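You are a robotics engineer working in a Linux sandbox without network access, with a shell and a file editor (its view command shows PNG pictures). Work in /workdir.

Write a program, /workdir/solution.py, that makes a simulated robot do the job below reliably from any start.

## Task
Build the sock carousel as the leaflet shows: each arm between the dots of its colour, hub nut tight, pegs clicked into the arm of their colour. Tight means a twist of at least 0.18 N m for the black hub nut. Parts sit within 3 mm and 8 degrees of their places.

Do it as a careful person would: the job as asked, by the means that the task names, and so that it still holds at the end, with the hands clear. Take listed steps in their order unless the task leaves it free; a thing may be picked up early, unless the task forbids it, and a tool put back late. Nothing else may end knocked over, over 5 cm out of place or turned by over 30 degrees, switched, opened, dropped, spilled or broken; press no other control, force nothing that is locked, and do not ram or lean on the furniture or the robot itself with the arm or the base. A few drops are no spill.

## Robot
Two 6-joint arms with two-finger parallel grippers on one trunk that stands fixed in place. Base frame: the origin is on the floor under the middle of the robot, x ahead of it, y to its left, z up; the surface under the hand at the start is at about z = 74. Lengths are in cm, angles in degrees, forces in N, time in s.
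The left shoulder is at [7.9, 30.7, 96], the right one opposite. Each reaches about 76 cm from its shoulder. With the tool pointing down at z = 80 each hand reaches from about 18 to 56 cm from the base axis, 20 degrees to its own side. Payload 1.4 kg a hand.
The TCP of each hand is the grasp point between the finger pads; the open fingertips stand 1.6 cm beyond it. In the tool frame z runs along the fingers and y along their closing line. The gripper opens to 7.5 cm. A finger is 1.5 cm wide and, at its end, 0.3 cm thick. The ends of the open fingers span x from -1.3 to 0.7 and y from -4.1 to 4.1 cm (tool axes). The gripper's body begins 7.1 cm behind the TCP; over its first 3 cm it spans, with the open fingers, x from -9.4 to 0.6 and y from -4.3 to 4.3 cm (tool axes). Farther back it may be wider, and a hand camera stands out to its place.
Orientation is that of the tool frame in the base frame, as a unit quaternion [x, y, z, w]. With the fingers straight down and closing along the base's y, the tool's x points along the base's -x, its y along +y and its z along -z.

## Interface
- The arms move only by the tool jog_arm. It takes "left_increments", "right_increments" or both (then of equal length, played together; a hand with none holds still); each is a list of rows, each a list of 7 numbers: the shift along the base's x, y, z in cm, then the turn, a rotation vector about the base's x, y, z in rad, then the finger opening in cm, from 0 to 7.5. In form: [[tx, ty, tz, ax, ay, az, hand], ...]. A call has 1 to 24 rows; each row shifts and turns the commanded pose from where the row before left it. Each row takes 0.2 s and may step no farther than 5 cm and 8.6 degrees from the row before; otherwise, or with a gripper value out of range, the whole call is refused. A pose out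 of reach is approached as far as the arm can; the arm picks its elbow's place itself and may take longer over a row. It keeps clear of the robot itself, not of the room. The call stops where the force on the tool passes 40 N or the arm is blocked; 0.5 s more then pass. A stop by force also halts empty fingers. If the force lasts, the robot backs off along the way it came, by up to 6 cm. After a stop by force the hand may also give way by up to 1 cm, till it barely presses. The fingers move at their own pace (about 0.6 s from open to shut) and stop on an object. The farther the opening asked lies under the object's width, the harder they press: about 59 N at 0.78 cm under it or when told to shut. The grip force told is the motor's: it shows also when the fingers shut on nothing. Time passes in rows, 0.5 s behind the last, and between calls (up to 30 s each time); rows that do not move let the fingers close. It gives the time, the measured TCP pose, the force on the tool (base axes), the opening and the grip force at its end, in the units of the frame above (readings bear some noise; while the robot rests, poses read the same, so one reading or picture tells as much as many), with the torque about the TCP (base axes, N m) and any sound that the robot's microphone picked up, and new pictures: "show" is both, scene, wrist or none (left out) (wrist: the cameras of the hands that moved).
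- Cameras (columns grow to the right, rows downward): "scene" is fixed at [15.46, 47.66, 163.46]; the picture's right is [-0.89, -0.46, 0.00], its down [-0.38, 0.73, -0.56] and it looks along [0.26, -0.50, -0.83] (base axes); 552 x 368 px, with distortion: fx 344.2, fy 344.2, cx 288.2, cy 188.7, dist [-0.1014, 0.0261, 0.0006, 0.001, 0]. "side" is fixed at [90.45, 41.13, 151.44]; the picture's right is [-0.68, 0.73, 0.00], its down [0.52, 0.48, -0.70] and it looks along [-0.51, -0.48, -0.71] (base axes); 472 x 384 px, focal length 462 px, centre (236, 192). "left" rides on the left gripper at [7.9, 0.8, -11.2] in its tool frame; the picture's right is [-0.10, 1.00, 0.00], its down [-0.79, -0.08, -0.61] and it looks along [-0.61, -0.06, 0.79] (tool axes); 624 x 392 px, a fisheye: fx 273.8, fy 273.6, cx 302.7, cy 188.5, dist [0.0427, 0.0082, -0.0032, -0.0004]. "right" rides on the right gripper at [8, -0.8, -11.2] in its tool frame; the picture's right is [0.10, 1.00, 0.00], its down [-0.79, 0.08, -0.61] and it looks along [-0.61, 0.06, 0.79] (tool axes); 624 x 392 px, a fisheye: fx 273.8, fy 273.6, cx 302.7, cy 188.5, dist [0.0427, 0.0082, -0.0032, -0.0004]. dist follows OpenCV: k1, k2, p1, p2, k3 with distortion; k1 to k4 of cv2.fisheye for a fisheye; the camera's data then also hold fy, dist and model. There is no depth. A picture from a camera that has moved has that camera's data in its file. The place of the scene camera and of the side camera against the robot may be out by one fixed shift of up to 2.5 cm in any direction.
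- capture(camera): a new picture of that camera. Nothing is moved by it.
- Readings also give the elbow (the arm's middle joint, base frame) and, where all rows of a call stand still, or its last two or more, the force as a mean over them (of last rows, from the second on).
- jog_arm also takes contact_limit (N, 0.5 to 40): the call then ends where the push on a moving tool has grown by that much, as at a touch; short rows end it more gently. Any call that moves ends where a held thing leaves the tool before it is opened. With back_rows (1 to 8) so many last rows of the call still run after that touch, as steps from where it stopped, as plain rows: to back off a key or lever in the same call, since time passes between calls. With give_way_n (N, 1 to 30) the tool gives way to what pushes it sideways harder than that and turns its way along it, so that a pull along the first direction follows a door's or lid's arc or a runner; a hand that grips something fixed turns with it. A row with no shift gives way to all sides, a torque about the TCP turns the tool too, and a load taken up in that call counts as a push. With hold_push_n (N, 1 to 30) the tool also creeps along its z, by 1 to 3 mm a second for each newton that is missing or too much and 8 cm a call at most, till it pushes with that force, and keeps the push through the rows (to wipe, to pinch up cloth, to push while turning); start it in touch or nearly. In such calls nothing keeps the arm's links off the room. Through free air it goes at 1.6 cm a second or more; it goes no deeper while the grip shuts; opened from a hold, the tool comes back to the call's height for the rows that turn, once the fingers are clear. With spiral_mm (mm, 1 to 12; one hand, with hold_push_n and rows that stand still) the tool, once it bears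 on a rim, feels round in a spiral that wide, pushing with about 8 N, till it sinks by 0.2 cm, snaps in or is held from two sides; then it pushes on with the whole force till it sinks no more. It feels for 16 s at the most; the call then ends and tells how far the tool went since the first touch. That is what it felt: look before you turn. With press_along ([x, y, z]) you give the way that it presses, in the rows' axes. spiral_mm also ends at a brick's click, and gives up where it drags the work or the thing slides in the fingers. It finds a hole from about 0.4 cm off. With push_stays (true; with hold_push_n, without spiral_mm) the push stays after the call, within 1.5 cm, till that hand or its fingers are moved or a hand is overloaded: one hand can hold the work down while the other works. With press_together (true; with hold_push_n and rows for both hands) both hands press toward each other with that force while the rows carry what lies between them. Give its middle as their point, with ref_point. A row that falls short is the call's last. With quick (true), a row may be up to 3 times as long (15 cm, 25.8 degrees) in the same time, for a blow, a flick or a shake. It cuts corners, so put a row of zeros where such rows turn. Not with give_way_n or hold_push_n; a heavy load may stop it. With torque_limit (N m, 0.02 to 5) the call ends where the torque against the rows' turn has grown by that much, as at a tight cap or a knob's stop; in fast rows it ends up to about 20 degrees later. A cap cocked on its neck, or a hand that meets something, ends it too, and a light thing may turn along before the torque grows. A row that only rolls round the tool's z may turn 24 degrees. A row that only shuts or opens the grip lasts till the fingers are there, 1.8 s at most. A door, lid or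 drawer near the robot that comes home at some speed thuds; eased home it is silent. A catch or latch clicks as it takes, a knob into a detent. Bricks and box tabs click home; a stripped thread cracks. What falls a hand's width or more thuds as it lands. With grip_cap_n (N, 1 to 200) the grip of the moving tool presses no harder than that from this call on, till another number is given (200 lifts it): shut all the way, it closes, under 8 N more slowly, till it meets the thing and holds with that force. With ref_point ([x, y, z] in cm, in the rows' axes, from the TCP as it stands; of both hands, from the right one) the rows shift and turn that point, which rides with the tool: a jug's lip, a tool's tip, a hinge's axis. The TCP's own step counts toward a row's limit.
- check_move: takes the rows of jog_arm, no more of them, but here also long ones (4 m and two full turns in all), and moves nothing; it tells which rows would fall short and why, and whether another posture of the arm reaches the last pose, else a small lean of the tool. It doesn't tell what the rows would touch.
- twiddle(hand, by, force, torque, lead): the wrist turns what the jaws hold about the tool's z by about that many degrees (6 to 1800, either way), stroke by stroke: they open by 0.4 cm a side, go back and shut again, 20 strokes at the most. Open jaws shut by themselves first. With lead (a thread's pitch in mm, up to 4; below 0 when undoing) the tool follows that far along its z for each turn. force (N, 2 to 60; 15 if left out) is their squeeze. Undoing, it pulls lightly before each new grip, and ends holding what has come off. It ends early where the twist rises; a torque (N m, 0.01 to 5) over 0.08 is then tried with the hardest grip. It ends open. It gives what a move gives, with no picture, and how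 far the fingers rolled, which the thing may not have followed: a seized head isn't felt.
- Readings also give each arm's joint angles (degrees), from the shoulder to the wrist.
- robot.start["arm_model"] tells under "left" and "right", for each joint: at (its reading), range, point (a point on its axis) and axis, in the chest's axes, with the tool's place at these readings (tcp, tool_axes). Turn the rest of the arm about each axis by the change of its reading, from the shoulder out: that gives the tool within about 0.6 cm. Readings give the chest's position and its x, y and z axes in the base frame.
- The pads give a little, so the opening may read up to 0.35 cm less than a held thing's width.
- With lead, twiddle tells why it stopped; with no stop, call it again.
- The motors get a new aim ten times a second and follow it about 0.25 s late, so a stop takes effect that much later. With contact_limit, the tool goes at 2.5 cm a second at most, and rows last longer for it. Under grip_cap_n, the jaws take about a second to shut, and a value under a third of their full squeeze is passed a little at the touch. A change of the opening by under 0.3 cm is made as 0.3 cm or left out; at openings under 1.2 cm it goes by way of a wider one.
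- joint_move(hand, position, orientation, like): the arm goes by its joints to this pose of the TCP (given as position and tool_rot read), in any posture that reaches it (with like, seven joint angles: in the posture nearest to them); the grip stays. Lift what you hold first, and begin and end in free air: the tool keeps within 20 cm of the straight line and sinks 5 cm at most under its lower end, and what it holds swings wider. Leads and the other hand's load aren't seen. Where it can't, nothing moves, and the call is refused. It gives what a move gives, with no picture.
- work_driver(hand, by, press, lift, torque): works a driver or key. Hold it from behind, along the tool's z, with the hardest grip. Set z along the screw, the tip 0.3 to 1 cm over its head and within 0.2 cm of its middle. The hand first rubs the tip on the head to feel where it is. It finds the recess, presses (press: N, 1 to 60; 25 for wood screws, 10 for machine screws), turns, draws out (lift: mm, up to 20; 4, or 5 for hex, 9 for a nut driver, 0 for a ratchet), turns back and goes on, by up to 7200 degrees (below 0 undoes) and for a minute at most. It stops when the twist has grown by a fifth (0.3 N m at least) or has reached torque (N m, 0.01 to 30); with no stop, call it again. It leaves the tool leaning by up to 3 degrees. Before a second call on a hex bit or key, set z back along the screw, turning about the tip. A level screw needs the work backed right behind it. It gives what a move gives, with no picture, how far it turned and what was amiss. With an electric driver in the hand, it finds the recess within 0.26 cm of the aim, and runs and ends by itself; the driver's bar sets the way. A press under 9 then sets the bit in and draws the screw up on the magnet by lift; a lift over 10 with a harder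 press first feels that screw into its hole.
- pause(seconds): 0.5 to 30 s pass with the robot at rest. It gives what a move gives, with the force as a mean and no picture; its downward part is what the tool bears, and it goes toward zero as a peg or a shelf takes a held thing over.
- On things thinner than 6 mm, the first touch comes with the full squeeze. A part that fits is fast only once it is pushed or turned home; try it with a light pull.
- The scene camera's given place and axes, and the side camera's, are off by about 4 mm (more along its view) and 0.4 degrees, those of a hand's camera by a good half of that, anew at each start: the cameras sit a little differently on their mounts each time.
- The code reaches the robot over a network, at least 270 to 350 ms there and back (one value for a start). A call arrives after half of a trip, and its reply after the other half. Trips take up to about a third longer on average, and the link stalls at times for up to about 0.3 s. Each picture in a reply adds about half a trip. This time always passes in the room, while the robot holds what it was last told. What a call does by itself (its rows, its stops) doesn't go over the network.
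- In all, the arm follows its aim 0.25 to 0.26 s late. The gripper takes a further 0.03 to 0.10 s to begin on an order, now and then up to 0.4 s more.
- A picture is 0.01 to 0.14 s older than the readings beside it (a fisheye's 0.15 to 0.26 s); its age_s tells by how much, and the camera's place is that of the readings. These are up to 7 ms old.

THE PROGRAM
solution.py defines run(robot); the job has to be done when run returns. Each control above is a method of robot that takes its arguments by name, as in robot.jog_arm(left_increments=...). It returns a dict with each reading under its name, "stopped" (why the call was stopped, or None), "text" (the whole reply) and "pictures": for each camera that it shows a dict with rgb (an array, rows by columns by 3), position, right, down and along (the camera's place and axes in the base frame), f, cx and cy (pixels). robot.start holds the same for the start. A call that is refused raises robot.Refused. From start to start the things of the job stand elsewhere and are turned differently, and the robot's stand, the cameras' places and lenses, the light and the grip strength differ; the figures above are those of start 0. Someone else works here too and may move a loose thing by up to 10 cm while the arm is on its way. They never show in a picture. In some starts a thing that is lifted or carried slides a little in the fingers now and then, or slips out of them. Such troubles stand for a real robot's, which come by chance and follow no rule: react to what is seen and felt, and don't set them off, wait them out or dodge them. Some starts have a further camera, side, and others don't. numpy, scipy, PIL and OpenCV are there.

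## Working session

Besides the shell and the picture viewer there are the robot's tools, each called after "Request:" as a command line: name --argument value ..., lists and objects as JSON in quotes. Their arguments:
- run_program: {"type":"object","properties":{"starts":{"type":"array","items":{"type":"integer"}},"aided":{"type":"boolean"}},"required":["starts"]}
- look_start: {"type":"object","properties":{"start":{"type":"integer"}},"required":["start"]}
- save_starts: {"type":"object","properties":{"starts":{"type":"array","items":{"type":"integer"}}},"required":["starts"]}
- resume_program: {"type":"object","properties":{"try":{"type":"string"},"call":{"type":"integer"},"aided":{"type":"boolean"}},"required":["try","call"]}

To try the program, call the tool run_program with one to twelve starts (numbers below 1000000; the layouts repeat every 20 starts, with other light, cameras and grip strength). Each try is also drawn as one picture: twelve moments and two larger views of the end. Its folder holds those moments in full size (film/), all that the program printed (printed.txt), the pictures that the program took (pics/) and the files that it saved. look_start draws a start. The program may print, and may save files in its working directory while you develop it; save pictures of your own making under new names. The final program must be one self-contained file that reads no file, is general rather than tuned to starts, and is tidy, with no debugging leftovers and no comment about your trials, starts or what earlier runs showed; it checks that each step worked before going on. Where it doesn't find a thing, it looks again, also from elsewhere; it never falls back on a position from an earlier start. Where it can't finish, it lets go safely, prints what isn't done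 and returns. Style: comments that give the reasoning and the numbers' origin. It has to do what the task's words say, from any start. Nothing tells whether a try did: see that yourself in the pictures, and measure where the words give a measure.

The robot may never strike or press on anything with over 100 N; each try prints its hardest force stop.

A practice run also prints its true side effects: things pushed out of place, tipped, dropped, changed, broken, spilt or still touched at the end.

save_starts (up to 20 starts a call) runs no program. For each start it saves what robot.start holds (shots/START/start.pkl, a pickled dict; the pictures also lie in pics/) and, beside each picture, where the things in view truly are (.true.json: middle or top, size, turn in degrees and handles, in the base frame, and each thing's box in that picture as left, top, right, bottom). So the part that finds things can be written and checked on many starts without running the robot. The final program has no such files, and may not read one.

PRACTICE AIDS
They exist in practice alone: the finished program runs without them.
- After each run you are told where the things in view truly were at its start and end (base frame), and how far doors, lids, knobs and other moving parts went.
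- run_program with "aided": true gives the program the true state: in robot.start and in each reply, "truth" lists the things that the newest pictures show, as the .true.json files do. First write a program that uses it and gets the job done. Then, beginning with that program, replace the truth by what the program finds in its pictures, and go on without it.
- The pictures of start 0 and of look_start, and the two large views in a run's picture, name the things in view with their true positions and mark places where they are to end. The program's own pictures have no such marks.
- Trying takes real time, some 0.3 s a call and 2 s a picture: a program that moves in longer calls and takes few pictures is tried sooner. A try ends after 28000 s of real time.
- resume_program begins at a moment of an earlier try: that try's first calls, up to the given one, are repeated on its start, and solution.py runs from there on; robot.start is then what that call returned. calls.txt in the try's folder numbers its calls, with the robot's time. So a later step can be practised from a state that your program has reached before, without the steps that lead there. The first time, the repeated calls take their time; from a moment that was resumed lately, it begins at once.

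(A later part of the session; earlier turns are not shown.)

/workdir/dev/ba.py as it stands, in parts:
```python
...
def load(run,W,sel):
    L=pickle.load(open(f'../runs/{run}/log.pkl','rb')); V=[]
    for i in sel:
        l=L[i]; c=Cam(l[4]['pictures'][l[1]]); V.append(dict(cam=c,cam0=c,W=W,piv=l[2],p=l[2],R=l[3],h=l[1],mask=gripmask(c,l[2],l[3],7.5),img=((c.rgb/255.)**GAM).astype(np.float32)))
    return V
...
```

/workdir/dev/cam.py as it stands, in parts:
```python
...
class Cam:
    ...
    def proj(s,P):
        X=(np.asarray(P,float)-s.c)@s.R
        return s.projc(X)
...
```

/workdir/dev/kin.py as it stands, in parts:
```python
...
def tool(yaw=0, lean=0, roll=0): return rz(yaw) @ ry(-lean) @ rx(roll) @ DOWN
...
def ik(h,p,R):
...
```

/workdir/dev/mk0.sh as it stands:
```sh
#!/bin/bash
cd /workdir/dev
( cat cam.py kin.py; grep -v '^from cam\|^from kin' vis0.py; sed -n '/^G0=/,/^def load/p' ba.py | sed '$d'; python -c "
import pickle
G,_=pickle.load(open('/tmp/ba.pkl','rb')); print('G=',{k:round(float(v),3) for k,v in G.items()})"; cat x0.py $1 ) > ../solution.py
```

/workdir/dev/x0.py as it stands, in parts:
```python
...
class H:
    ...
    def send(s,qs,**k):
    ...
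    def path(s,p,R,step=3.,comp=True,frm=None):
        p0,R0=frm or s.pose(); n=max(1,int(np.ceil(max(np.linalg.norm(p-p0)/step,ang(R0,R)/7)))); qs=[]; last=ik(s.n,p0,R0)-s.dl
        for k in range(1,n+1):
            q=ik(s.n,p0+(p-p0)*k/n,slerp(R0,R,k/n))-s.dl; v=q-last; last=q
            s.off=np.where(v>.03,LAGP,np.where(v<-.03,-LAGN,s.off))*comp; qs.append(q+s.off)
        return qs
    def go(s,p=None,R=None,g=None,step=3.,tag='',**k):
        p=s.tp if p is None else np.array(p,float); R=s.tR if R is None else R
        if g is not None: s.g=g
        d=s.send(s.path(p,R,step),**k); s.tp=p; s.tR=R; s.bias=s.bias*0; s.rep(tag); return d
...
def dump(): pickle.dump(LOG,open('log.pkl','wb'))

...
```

View /workdir/runs/010_start9/film.png

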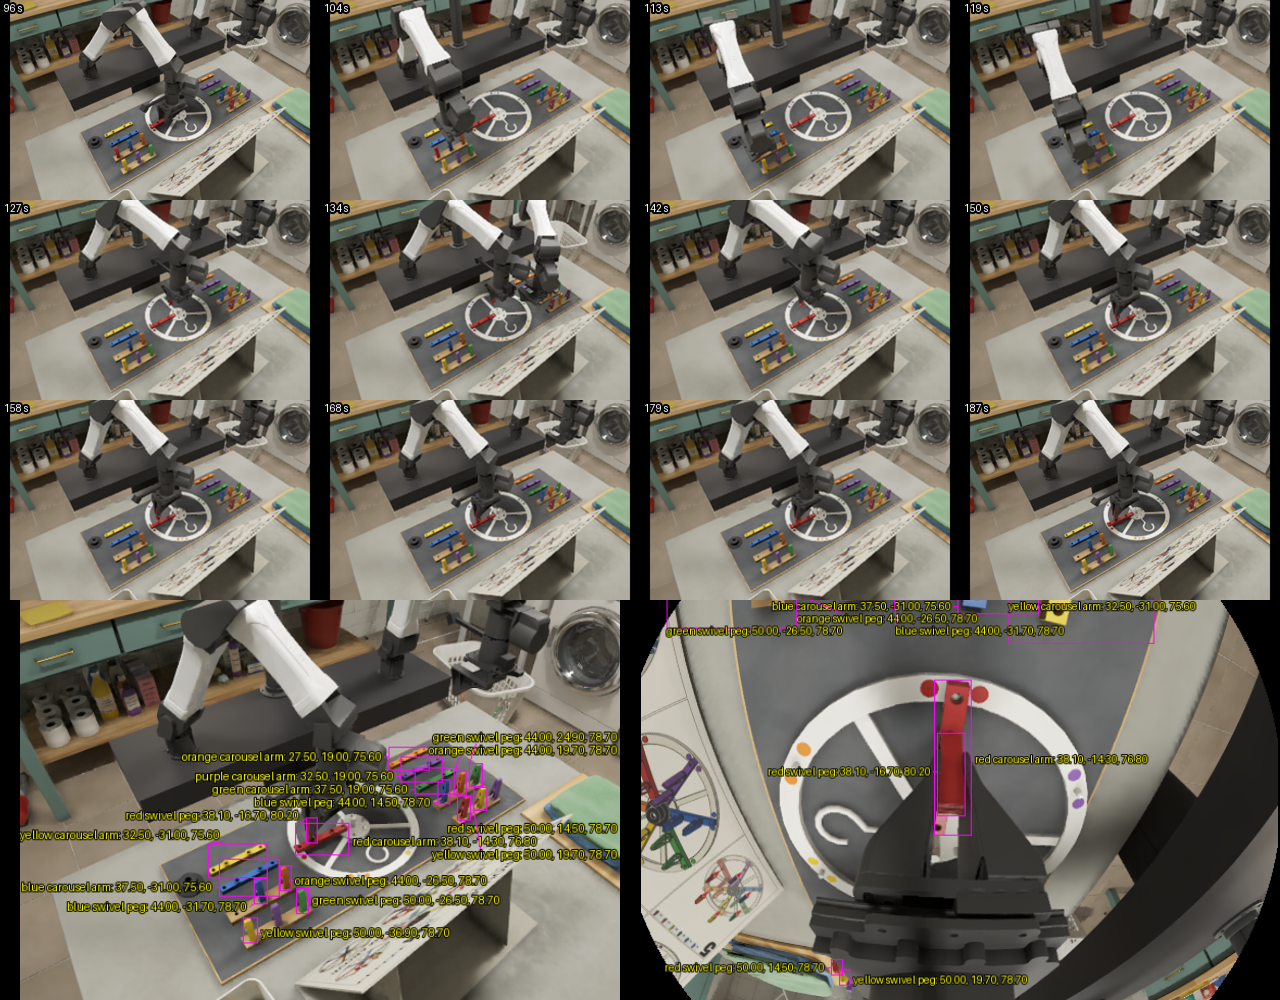

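```bash
cd /workdir; python - <<'E'
import pickle,sys
sys.path.insert(0,'dev')
from cam import *
from kin import *
from PIL import Image
ims=[]
for s in range(20):
    d=pickle.load(open(f'shots/{s}/start.pkl','rb'))
    for cn in ('scene','side'):
        if cn not in d['pictures']: continue
        c=Cam(d['pictures'][cn])
        for h in ('left','right'):
            p=np.array(d[h+'_position']); R=Rot.from_quat(d[h+'_tool_rot']).as_matrix()
            cc=np.array(d['pictures'][h]['position']); mid=p+R@[2,0,-9]; uv=c.proj(mid); dist=np.linalg.norm(mid-c.c); sc=c.fx/dist
            H,W=c.rgb.shape[:2]
            if 15*sc<uv[0]<W-15*sc and 15*sc<uv[1]<H-15*sc: ims.append((-sc,s,cn,h,c,p,R,cc,uv))
ims.sort(key=lambda a:a[0]); out=[]
for sc,s,cn,h,c,p,R,cc,uv in ims[:8]:
    r=int(-sc*15); u,v=np.round(uv).astype(int); im=cv2.resize(np.clip(c.rgb[v-r:v+r,u-r:u+r]*1.5,0,255).astype(np.uint8),(450,450),interpolation=cv2.INTER_CUBIC); k=450/(2*r)
    f=lambda P:tuple(np.round((c.proj(P)-[u-r,v-r]+.5)*k).astype(int))
    cv2.circle(im,f(cc),2,(255,0,0),-1); cv2.circle(im,f(cc),30,(255,0,0),1); cv2.circle(im,f(p),2,(0,255,0),-1); out.append(im); print(s,cn,h,-sc)
while len(out)<8: out.append(out[0]*0)
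Image.fromarray(np.vstack([np.hstack(out[:4]),np.hstack(out[4:])])).save('/tmp/a.png')
E
```

```text
7 scene right 7.848818132432272
4 scene right 5.830376924140142
16 scene right 5.689677988206174
12 scene right 5.663186187584814
15 scene right 5.576838749320982
4 scene left 5.4908326162222245
12 side right 4.714417938190505
8 scene right 4.540602567872922
```

View /tmp/a.png

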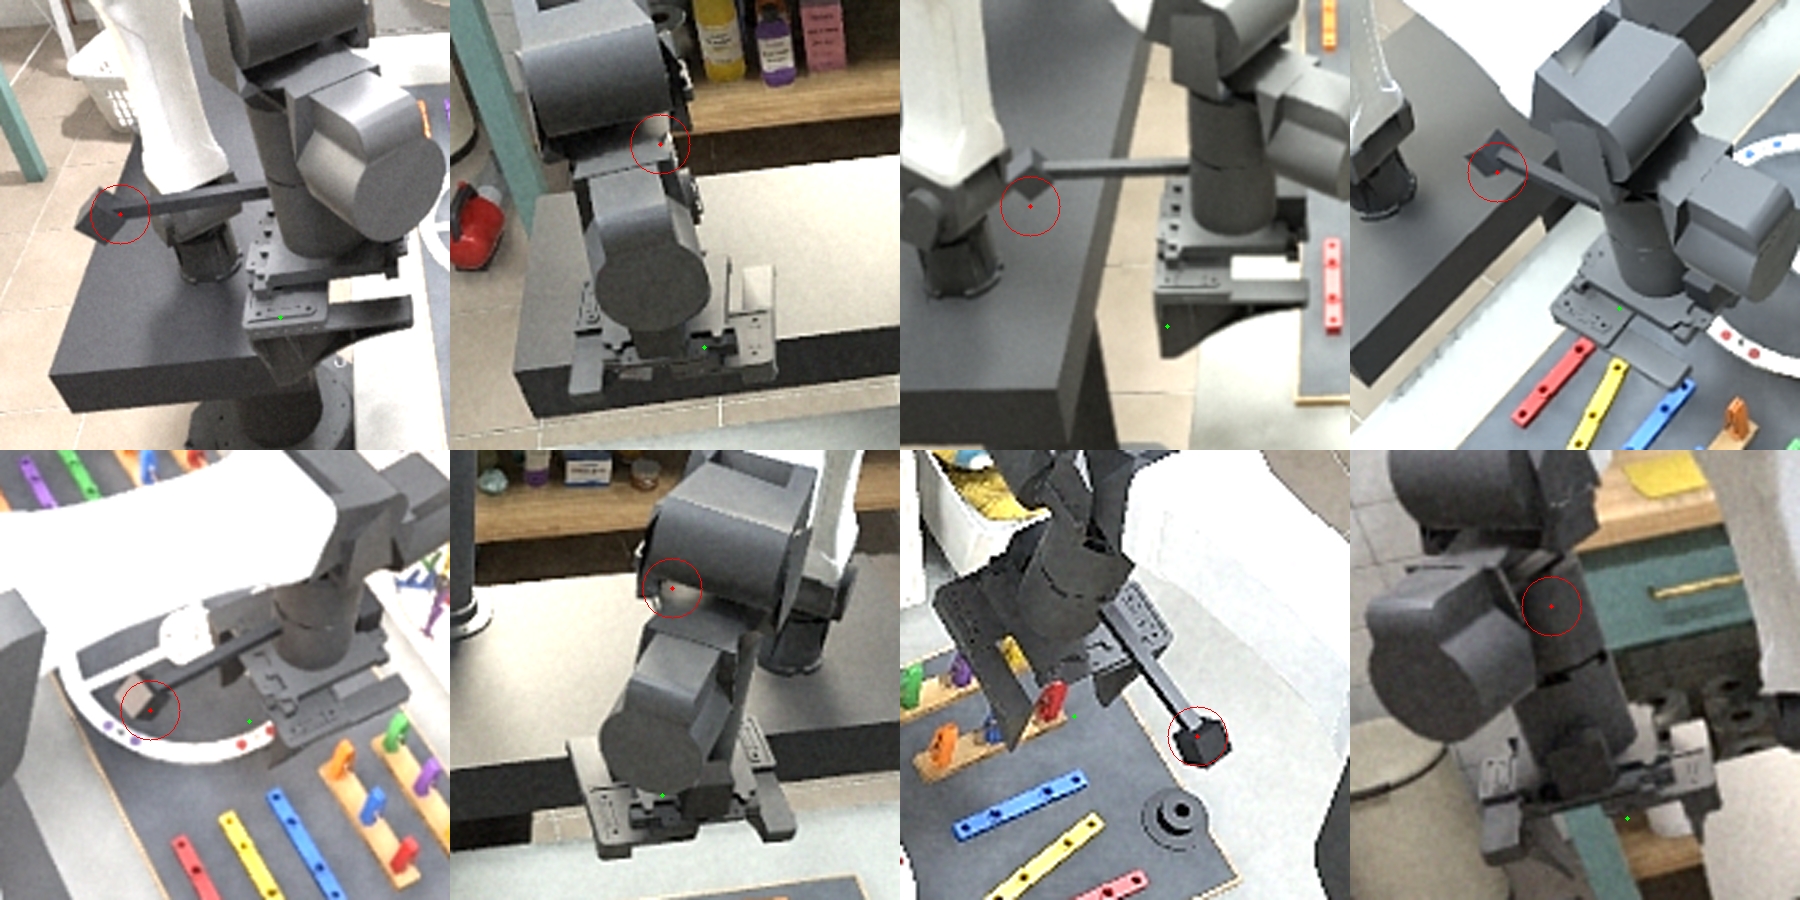

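```bash
cd /workdir/dev; cat > e12.py <<'E'
B0=(37.5,-6)
def run(robot):
    R=H(robot,'right'); rng=np.random.default_rng(0); REC=[]
    LP=np.array([.45,1.35,1.0,1.9,.85,.65]); LN=np.array([.45,1.6,1.1,1.05,.85,.65])
    for name,P,T in (('a',[38,-12,90],tool(90,0)),('b',[56,-8,90],tool(30,30))):
        R.go(np.array(P)+[0,0,6],T)
        for var in ('pre8','diag6','diag12','ease','fast','two'):
            E=[];E2=[]
            for it in range(8):
                p=np.array(P)+np.r_[rng.uniform(-.2,.2,2),0]; Q=lambda z:ik('right',p+[0,0,z],T); qb=Q(0)
                v=qb-Q(1.5); s=np.where(v>=-1e-3,1,-1); lag=np.where(s>0,LP,-LN); A=s*np.maximum(np.abs(v),[.8,1,1,1,1.2,1.2]); qc=ik('right',R.cp,R.cR)
                q1=qb-A-np.where(s>0,LN,-LP); pre=[(qc+q1)/2,q1,q1]
                if var=='pre8':
                    qa=Q(2.5); q1=qa-lag-s; qs=[(qc+q1)/2,q1,q1,qa,qa+lag]+[Q(2.5*(1-(i+1)/8))+lag for i in range(8)]
                if var=='diag6': qs=pre+[qb-A*(1-t)+lag for t in np.arange(0,7)/6]
                if var=='diag12': qs=pre+[qb-A*(1-t)+lag for t in np.arange(0,13)/12]
                if var=='ease': qs=pre+[qb-A*t+lag for t in (.8,.5,.3,.17,.09,.04,.015,0)]
                if var=='fast': qs=pre+[qb-A*t+lag for t in (.5,0)]
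                if var=='two':
                    R.send(pre+[qb-A*t+lag for t in (1,.8,.6,.45)]); qs=[qb-A*t+lag for t in (.3,.15,0)]
                R.send(qs); e=R.q-qb; E.append(np.r_[R.p-p,e]); p1=R.p.copy(); REC.append((name,var,qb,s,lag,R.q.copy()))
                if it%2:
                    R.send([Q(-z)+lag for z in (.25,.5,.75)]); E2.append(R.p-p1)
            E=np.array(E); print(name,var,s,'mean',E.mean(0),'\n      sd',E.std(0,ddof=1),'cont',np.mean(E2,0),np.std(E2,0,ddof=1))
    pickle.dump(REC,open('rec.pkl','wb'))
E
./mk0.sh e12.py
```

```text
(no output)
```

Request:
run_program --starts '[9,5]'

```text
start 9: the program ran to its end; ended at 382 s after 162 calls; force stops 0; side effects: none; picture: runs/014_start9/film.png
truly, at the start (base frame, cm): red carousel arm middle [27.5, -31.0, 75.6], turned -90.0 degrees; orange carousel arm middle [27.5, 19.0, 75.6], turned -90.0 degrees; yellow carousel arm middle [32.5, -31.0, 75.6], turned -90.0 degrees; green carousel arm middle [37.5, 19.0, 75.6], turned -90.0 degrees; blue carousel arm middle [37.5, -31.0, 75.6], turned -90.0 degrees; purple carousel arm middle [32.5, 19.0, 75.6], turned -90.0 degrees; red swivel peg middle [50.0, 14.5, 78.7], turned 0.0 degrees; red swivel peg middle [44.0, -36.9, 78.7], turned 0.0 degrees; orange swivel peg middle [44.0, 19.7, 78.7], turned 0.0 degrees; orange swivel peg middle [44.0, -26.5, 78.7], turned 0.0 degrees; yellow swivel peg middle [50.0, -36.9, 78.7], turned 0.0 degrees; yellow swivel peg middle [50.0, 19.7, 78.7], turned 0.0 degrees; green swivel peg middle [50.0, -26.5, 78.7], turned 0.0 degrees; green swivel peg middle [44.0, 24.9, 78.7], turned 0.0 degrees; blue swivel peg middle [44.0, -31.7, 78.7], turned 0.0 degrees; blue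 swivel peg middle [44.0, 14.5, 78.7], turned 0.0 degrees
truly, at the end (base frame, cm): red carousel arm middle [27.5, -31.0, 75.6], turned -90.0 degrees; orange carousel arm middle [27.5, 19.0, 75.6], turned -90.0 degrees; yellow carousel arm middle [32.5, -31.0, 75.6], turned -90.0 degrees; green carousel arm middle [37.5, 19.0, 75.6], turned -90.0 degrees; blue carousel arm middle [37.5, -31.0, 75.6], turned -90.0 degrees; purple carousel arm middle [32.5, 19.0, 75.6], turned -90.0 degrees; red swivel peg middle [50.0, 14.5, 78.7], turned 0.0 degrees; red swivel peg middle [44.0, -36.9, 78.7], turned 0.0 degrees; orange swivel peg middle [44.0, 19.7, 78.7], turned 0.0 degrees; orange swivel peg middle [44.0, -26.5, 78.7], turned 0.0 degrees; yellow swivel peg middle [50.0, -36.9, 78.7], turned 0.0 degrees; yellow swivel peg middle [50.0, 19.7, 78.7], turned 0.0 degrees; green swivel peg middle [50.0, -26.5, 78.7], turned 0.0 degrees; green swivel peg middle [44.0, 24.9, 78.7], turned 0.0 degrees; blue swivel peg middle [44.0, -31.7, 78.7], turned 0.0 degrees; blue swivel peg middle [44.0, 14.5, 78.7], turned 0.0 degrees
3.5] [ 0.01 -0.01 -0.05] dq [-0.14 -1.13  1.19 -1.38  0.23 -1.55] None t 3.5 
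a pre8 [ 1  1  1 -1  1  1] mean [-0.04 -0.01 -0.02  0.03  0.02  0.04  0.07  0.01  0.1 ] 
      sd [0.07 0.08 0.06 0.11 0.13 0.25 0.12 0.08 0.11] cont [ 0.01  0.03 -0.76] [0.1  0.05 0.08]
a diag6 [ 1  1  1 -1  1  1] mean [-0.04 -0.14 -0.1  -0.08  0.05  0.2   0.01 -0.13  0.07] 
      sd [0.03 0.06 0.05 0.09 0.16 0.2  0.17 0.07 0.12] cont [-0.01  0.06 -0.67] [0.04 0.04 0.03]
a diag12 [ 1  1  1 -1  1  1] mean [ 0.05 -0.08 -0.09 -0.13  0.02  0.19 -0.27 -0.06 -0.15] 
      sd [0.11 0.05 0.11 0.07 0.17 0.44 0.33 0.08 0.12] cont [ 0.02  0.04 -0.61] [0.05 0.04 0.09]
a ease [ 1  1  1 -1  1  1] mean [ 0.03 -0.06 -0.13 -0.11 -0.2   0.59 -0.68 -0.02 -0.15] 
      sd [0.05 0.06 0.09 0.09 0.16 0.21 0.2  0.14 0.13] cont [-0.02  0.03 -0.63] [0.05 0.06 0.08]
a fast [ 1  1  1 -1  1  1] mean [-0.14 -0.25 -0.14 -0.14 -0.35  0.9  -0.43 -0.13 -0.18] 
      sd [0.12 0.1  0.09 0.14 0.21 0.46 0.34 0.16 0.15] cont [ 0.11  0.17 -0.66] [0.13 0.08 0.13]
a two [ 1  1  1 -1  1  1] mean [-0.   -0.06 -0.06 -0.04 -0.38  0.69 -0.68 -0.1  -0.09] 
      sd [0.07 0.03 0.09 0.07 0.2  0.38 0.3  0.08 0.2 ] cont [ 0.04  0.08 -0.69] [0.03 0.05 0.1 ]
r  at [55.91 -8.01 95.9 ] err [-0.09 -0.01 -0.1 ] [-0.6  -0.74  1.15] w 7.49 f [-10.5  -4.   -2.8] [ 0.07 -0.02  0.06] dq [ 0.56 -2.62  3.25 -3.21  0.64  1.93] None t 193.2 
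b pre8 [ 1  1  1 -1  1  1] mean [-0.1  -0.07 -0.28  0.12 -0.17  0.88 -0.59 -0.49  0.  ] 
      sd [0.09 0.05 0.37 0.08 0.21 0.43 0.39 0.1  0.13] cont [ 0.02  0.02 -0.68] [0.08 0.04 0.1 ]
b diag6 [ 1  1  1 -1  1  1] mean [ 0.   -0.16  0.08  0.01 -0.64  1.06 -0.78 -0.58 -0.07] 
      sd [0.1  0.1  0.24 0.12 0.24 0.43 0.32 0.15 0.12] cont [-0.03  0.05 -0.81] [0.1  0.07 0.11]
b diag12 [ 1  1  1 -1  1  1] mean [ 0.02 -0.1   0.04  0.06 -0.75  1.4  -1.22 -0.63 -0.35] 
      sd [0.09 0.04 0.17 0.06 0.28 0.76 0.63 0.1  0.14] cont [ 0.    0.06 -0.65] [0.15 0.05 0.25]
b ease [ 1  1  1 -1  1  1] mean [-0.02 -0.13  0.08  0.07 -1.15  2.08 -1.73 -0.74 -0.41] 
      sd [0.09 0.07 0.24 0.04 0.19 0.45 0.23 0.07 0.13] cont [ 0.08  0.05 -0.57] [0.07 0.05 0.17]
b fast [ 1  1  1 -1  1  1] mean [-0.12 -0.12 -0.05  0.13 -0.98  1.98 -1.44 -0.76 -0.53] 
      sd [0.11 0.08 0.17 0.11 0.37 0.7  0.46 0.11 0.11] cont [ 0.18  0.11 -0.5 ] [0.07 0.03 0.18]
b two [ 1  1  1 -1  1  1] mean [-0.03 -0.11  0.16  0.08 -1.18  1.98 -1.61 -0.7  -0.59] 
      sd [0.11 0.06 0.19 0.1  0.19 0.38 0.32 0.11 0.12] cont [ 0.    0.04 -0.69] [0.14 0.08 0.3 ]

start 5: the program ran to its end; ended at 381 s after 162 calls; force stops 0; side effects: none; picture: runs/014_start5/film.png
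truly, at the start (base frame, cm): red carousel arm middle [37.5, -21.0, 75.6], turned -90.0 degrees; orange carousel arm middle [37.5, 29.0, 75.6], turned -90.0 degrees; yellow carousel arm middle [42.5, -21.0, 75.6], turned -90.0 degrees; green carousel arm middle [47.5, 29.0, 75.6], turned -90.0 degrees; blue carousel arm middle [47.5, -21.0, 75.6], turned -90.0 degrees; purple carousel arm middle [42.5, 29.0, 75.6], turned -90.0 degrees; red swivel peg middle [60.0, 24.5, 78.7], turned 0.0 degrees; red swivel peg middle [54.0, -26.9, 78.7], turned 0.0 degrees; orange swivel peg middle [54.0, 29.7, 78.7], turned 0.0 degrees; orange swivel peg middle [54.0, -16.5, 78.7], turned 0.0 degrees; yellow swivel peg middle [60.0, -26.9, 78.7], turned 0.0 degrees; yellow swivel peg middle [60.0, 29.7, 78.7], turned 0.0 degrees; green swivel peg middle [60.0, -16.5, 78.7], turned 0.0 degrees; green swivel peg middle [54.0, 34.9, 78.7], turned 0.0 degrees; blue swivel peg middle [54.0, -21.7, 78.7], turned 0.0 degrees; blue swivel peg middle [54.0, 24.5, 78.7], turned 0.0 degrees
truly, at the end (base frame, cm): red carousel arm middle [37.5, -21.0, 75.6], turned -90.0 degrees; orange carousel arm middle [37.5, 29.0, 75.6], turned -90.0 degrees; yellow carousel arm middle [42.5, -21.0, 75.6], turned -90.0 degrees; green carousel arm middle [47.5, 29.0, 75.6], turned -90.0 degrees; blue carousel arm middle [47.5, -21.0, 75.6], turned -90.0 degrees; purple carousel arm middle [42.5, 29.0, 75.6], turned -90.0 degrees; red swivel peg middle [60.0, 24.5, 78.7], turned 0.0 degrees; red swivel peg middle [54.0, -26.9, 78.7], turned 0.0 degrees; orange swivel peg middle [54.0, 29.7, 78.7], turned 0.0 degrees; orange swivel peg middle [54.0, -16.5, 78.7], turned 0.0 degrees; yellow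 swivel peg middle [60.0, -26.9, 78.7], turned 0.0 degrees; yellow swivel peg middle [60.0, 29.7, 78.7], turned 0.0 degrees; green swivel peg middle [60.0, -16.5, 78.7], turned 0.0 degrees; green swivel peg middle [54.0, 34.9, 78.7], turned 0.0 degrees; blue swivel peg middle [54.0, -21.7, 78.7], turned 0.0 degrees; blue swivel peg middle [54.0, 24.5, 78.7], turned 0.0 degrees
-5.5 -2.6] [ 0.06 -0.08 -0.07] dq [-0.19 -1.25  1.05 -1.45 -0.41 -1.02] None t 3.5 
a pre8 [ 1  1  1 -1  1  1] mean [-0.23 -0.13 -0.04  0.02 -0.01  0.18  0.38  0.   -0.15] 
      sd [0.04 0.04 0.05 0.06 0.16 0.15 0.1  0.05 0.08] cont [-0.01  0.   -0.74] [0.05 0.04 0.05]
a diag6 [ 1  1  1 -1  1  1] mean [-0.24 -0.16 -0.14  0.09  0.14  0.23  0.35 -0.2  -0.2 ] 
      sd [0.07 0.06 0.12 0.09 0.17 0.34 0.24 0.11 0.1 ] cont [ 0.04  0.08 -0.61] [0.09 0.06 0.18]
a diag12 [ 1  1  1 -1  1  1] mean [-0.22 -0.19 -0.13 -0.04 -0.23  0.68 -0.15 -0.07 -0.37] 
      sd [0.06 0.03 0.11 0.07 0.19 0.36 0.32 0.08 0.12] cont [ 0.    0.07 -0.6 ] [0.08 0.03 0.11]
a ease [ 1  1  1 -1  1  1] mean [-0.21 -0.13 -0.14  0.02 -0.35  0.86 -0.44 -0.07 -0.45] 
      sd [0.04 0.04 0.06 0.09 0.11 0.08 0.04 0.15 0.11] cont [-0.03  0.05 -0.67] [0.02 0.06 0.08]
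a fast [ 1  1  1 -1  1  1] mean [-0.32 -0.27 -0.2  -0.04 -0.27  0.94 -0.14 -0.08 -0.32] 
      sd [0.06 0.05 0.05 0.07 0.12 0.23 0.17 0.12 0.15] cont [ 0.1   0.12 -0.61] [0.02 0.02 0.08]
a two [ 1  1  1 -1  1  1] mean [-0.17 -0.19 -0.05 -0.1  -0.52  0.9  -0.4   0.02 -0.04] 
      sd [0.04 0.07 0.03 0.14 0.1  0.19 0.2  0.12 0.1 ] cont [-0.02  0.06 -0.7 ] [0.04 0.06 0.02]
r  at [56.05 -7.94 96.08] err [0.05 0.06 0.08] [-0.5  -1.09  1.15] w 7.49 f [-9.7 -3.1 -3.5] [ 0.02 -0.07  0.1 ] dq [ 0.59 -2.45  2.66 -3.14  0.59  1.94] None t 192.4 
b pre8 [ 1  1  1 -1  1  1] mean [-0.29 -0.05 -0.14  0.23 -0.65  1.41 -0.6  -0.54 -0.16] 
      sd [0.07 0.06 0.24 0.09 0.33 0.42 0.38 0.11 0.08] cont [ 0.09  0.06 -0.55] [0.05 0.05 0.05]
b diag6 [ 1  1  1 -1  1  1] mean [-0.21 -0.12  0.03  0.15 -0.71  1.17 -0.45 -0.64 -0.32] 
      sd [0.06 0.04 0.26 0.07 0.24 0.46 0.36 0.14 0.12] cont [-0.    0.04 -0.74] [0.08 0.06 0.12]
b diag12 [ 1  1  1 -1  1  1] mean [-0.2  -0.12  0.03  0.16 -0.96  1.69 -0.95 -0.8  -0.6 ] 
      sd [0.06 0.05 0.2  0.07 0.32 0.57 0.44 0.1  0.13] cont [-0.01  0.08 -0.7 ] [0.06 0.05 0.16]
b ease [ 1  1  1 -1  1  1] mean [-0.25 -0.1  -0.14  0.17 -1.06  2.24 -1.42 -0.7  -0.64] 
      sd [0.07 0.06 0.15 0.02 0.16 0.3  0.26 0.12 0.1 ] cont [-0.01  0.02 -0.58] [0.11 0.05 0.2 ]
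b fast [ 1  1  1 -1  1  1] mean [-0.41 -0.14 -0.3   0.25 -0.98  2.32 -1.13 -0.89 -0.83] 
      sd [0.1  0.07 0.17 0.06 0.35 0.58 0.44 0.11 0.09] cont [ 0.08  0.12 -0.62] [0.06 0.04 0.06]
b two [ 1  1  1 -1  1  1] mean [-0.2  -0.11  0.03  0.18 -1.17  2.11 -1.36 -0.86 -0.78] 
      sd [0.06 0.06 0.13 0.09 0.18 0.34 0.22 0.18 0.1 ] cont [-0.01  0.04 -0.69] [0.05 0.02 0.08]
```

```bash
cd /workdir; ls runs | tail -2; cat runs/01[45]_*/printed.txt | grep -v "^r  at"
```

```text
014_start5
014_start9
a pre8 [ 1  1  1 -1  1  1] mean [-0.23 -0.13 -0.04  0.02 -0.01  0.18  0.38  0.   -0.15] 
      sd [0.04 0.04 0.05 0.06 0.16 0.15 0.1  0.05 0.08] cont [-0.01  0.   -0.74] [0.05 0.04 0.05]
a diag6 [ 1  1  1 -1  1  1] mean [-0.24 -0.16 -0.14  0.09  0.14  0.23  0.35 -0.2  -0.2 ] 
      sd [0.07 0.06 0.12 0.09 0.17 0.34 0.24 0.11 0.1 ] cont [ 0.04  0.08 -0.61] [0.09 0.06 0.18]
a diag12 [ 1  1  1 -1  1  1] mean [-0.22 -0.19 -0.13 -0.04 -0.23  0.68 -0.15 -0.07 -0.37] 
      sd [0.06 0.03 0.11 0.07 0.19 0.36 0.32 0.08 0.12] cont [ 0.    0.07 -0.6 ] [0.08 0.03 0.11]
a ease [ 1  1  1 -1  1  1] mean [-0.21 -0.13 -0.14  0.02 -0.35  0.86 -0.44 -0.07 -0.45] 
      sd [0.04 0.04 0.06 0.09 0.11 0.08 0.04 0.15 0.11] cont [-0.03  0.05 -0.67] [0.02 0.06 0.08]
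a fast [ 1  1  1 -1  1  1] mean [-0.32 -0.27 -0.2  -0.04 -0.27  0.94 -0.14 -0.08 -0.32] 
      sd [0.06 0.05 0.05 0.07 0.12 0.23 0.17 0.12 0.15] cont [ 0.1   0.12 -0.61] [0.02 0.02 0.08]
a two [ 1  1  1 -1  1  1] mean [-0.17 -0.19 -0.05 -0.1  -0.52  0.9  -0.4   0.02 -0.04] 
      sd [0.04 0.07 0.03 0.14 0.1  0.19 0.2  0.12 0.1 ] cont [-0.02  0.06 -0.7 ] [0.04 0.06 0.02]
b pre8 [ 1  1  1 -1  1  1] mean [-0.29 -0.05 -0.14  0.23 -0.65  1.41 -0.6  -0.54 -0.16] 
      sd [0.07 0.06 0.24 0.09 0.33 0.42 0.38 0.11 0.08] cont [ 0.09  0.06 -0.55] [0.05 0.05 0.05]
b diag6 [ 1  1  1 -1  1  1] mean [-0.21 -0.12  0.03  0.15 -0.71  1.17 -0.45 -0.64 -0.32] 
      sd [0.06 0.04 0.26 0.07 0.24 0.46 0.36 0.14 0.12] cont [-0.    0.04 -0.74] [0.08 0.06 0.12]
b diag12 [ 1  1  1 -1  1  1] mean [-0.2  -0.12  0.03  0.16 -0.96  1.69 -0.95 -0.8  -0.6 ] 
      sd [0.06 0.05 0.2  0.07 0.32 0.57 0.44 0.1  0.13] cont [-0.01  0.08 -0.7 ] [0.06 0.05 0.16]
b ease [ 1  1  1 -1  1  1] mean [-0.25 -0.1  -0.14  0.17 -1.06  2.24 -1.42 -0.7  -0.64] 
      sd [0.07 0.06 0.15 0.02 0.16 0.3  0.26 0.12 0.1 ] cont [-0.01  0.02 -0.58] [0.11 0.05 0.2 ]
b fast [ 1  1  1 -1  1  1] mean [-0.41 -0.14 -0.3   0.25 -0.98  2.32 -1.13 -0.89 -0.83] 
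      sd [0.1  0.07 0.17 0.06 0.35 0.58 0.44 0.11 0.09] cont [ 0.08  0.12 -0.62] [0.06 0.04 0.06]
b two [ 1  1  1 -1  1  1] mean [-0.2  -0.11  0.03  0.18 -1.17  2.11 -1.36 -0.86 -0.78] 
      sd [0.06 0.06 0.13 0.09 0.18 0.34 0.22 0.18 0.1 ] cont [-0.01  0.04 -0.69] [0.05 0.02 0.08]
a pre8 [ 1  1  1 -1  1  1] mean [-0.04 -0.01 -0.02  0.03  0.02  0.04  0.07  0.01  0.1 ] 
      sd [0.07 0.08 0.06 0.11 0.13 0.25 0.12 0.08 0.11] cont [ 0.01  0.03 -0.76] [0.1  0.05 0.08]
a diag6 [ 1  1  1 -1  1  1] mean [-0.04 -0.14 -0.1  -0.08  0.05  0.2   0.01 -0.13  0.07] 
      sd [0.03 0.06 0.05 0.09 0.16 0.2  0.17 0.07 0.12] cont [-0.01  0.06 -0.67] [0.04 0.04 0.03]
a diag12 [ 1  1  1 -1  1  1] mean [ 0.05 -0.08 -0.09 -0.13  0.02  0.19 -0.27 -0.06 -0.15] 
      sd [0.11 0.05 0.11 0.07 0.17 0.44 0.33 0.08 0.12] cont [ 0.02  0.04 -0.61] [0.05 0.04 0.09]
a ease [ 1  1  1 -1  1  1] mean [ 0.03 -0.06 -0.13 -0.11 -0.2   0.59 -0.68 -0.02 -0.15] 
      sd [0.05 0.06 0.09 0.09 0.16 0.21 0.2  0.14 0.13] cont [-0.02  0.03 -0.63] [0.05 0.06 0.08]
a fast [ 1  1  1 -1  1  1] mean [-0.14 -0.25 -0.14 -0.14 -0.35  0.9  -0.43 -0.13 -0.18] 
      sd [0.12 0.1  0.09 0.14 0.21 0.46 0.34 0.16 0.15] cont [ 0.11  0.17 -0.66] [0.13 0.08 0.13]
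a two [ 1  1  1 -1  1  1] mean [-0.   -0.06 -0.06 -0.04 -0.38  0.69 -0.68 -0.1  -0.09] 
      sd [0.07 0.03 0.09 0.07 0.2  0.38 0.3  0.08 0.2 ] cont [ 0.04  0.08 -0.69] [0.03 0.05 0.1 ]
b pre8 [ 1  1  1 -1  1  1] mean [-0.1  -0.07 -0.28  0.12 -0.17  0.88 -0.59 -0.49  0.  ] 
      sd [0.09 0.05 0.37 0.08 0.21 0.43 0.39 0.1  0.13] cont [ 0.02  0.02 -0.68] [0.08 0.04 0.1 ]
b diag6 [ 1  1  1 -1  1  1] mean [ 0.   -0.16  0.08  0.01 -0.64  1.06 -0.78 -0.58 -0.07] 
      sd [0.1  0.1  0.24 0.12 0.24 0.43 0.32 0.15 0.12] cont [-0.03  0.05 -0.81] [0.1  0.07 0.11]
b diag12 [ 1  1  1 -1  1  1] mean [ 0.02 -0.1   0.04  0.06 -0.75  1.4  -1.22 -0.63 -0.35] 
      sd [0.09 0.04 0.17 0.06 0.28 0.76 0.63 0.1  0.14] cont [ 0.    0.06 -0.65] [0.15 0.05 0.25]
b ease [ 1  1  1 -1  1  1] mean [-0.02 -0.13  0.08  0.07 -1.15  2.08 -1.73 -0.74 -0.41] 
      sd [0.09 0.07 0.24 0.04 0.19 0.45 0.23 0.07 0.13] cont [ 0.08  0.05 -0.57] [0.07 0.05 0.17]
b fast [ 1  1  1 -1  1  1] mean [-0.12 -0.12 -0.05  0.13 -0.98  1.98 -1.44 -0.76 -0.53] 
      sd [0.11 0.08 0.17 0.11 0.37 0.7  0.46 0.11 0.11] cont [ 0.18  0.11 -0.5 ] [0.07 0.03 0.18]
b two [ 1  1  1 -1  1  1] mean [-0.03 -0.11  0.16  0.08 -1.18  1.98 -1.61 -0.7  -0.59] 
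      sd [0.11 0.06 0.19 0.1  0.19 0.38 0.32 0.11 0.12] cont [ 0.    0.04 -0.69] [0.14 0.08 0.3 ]
```

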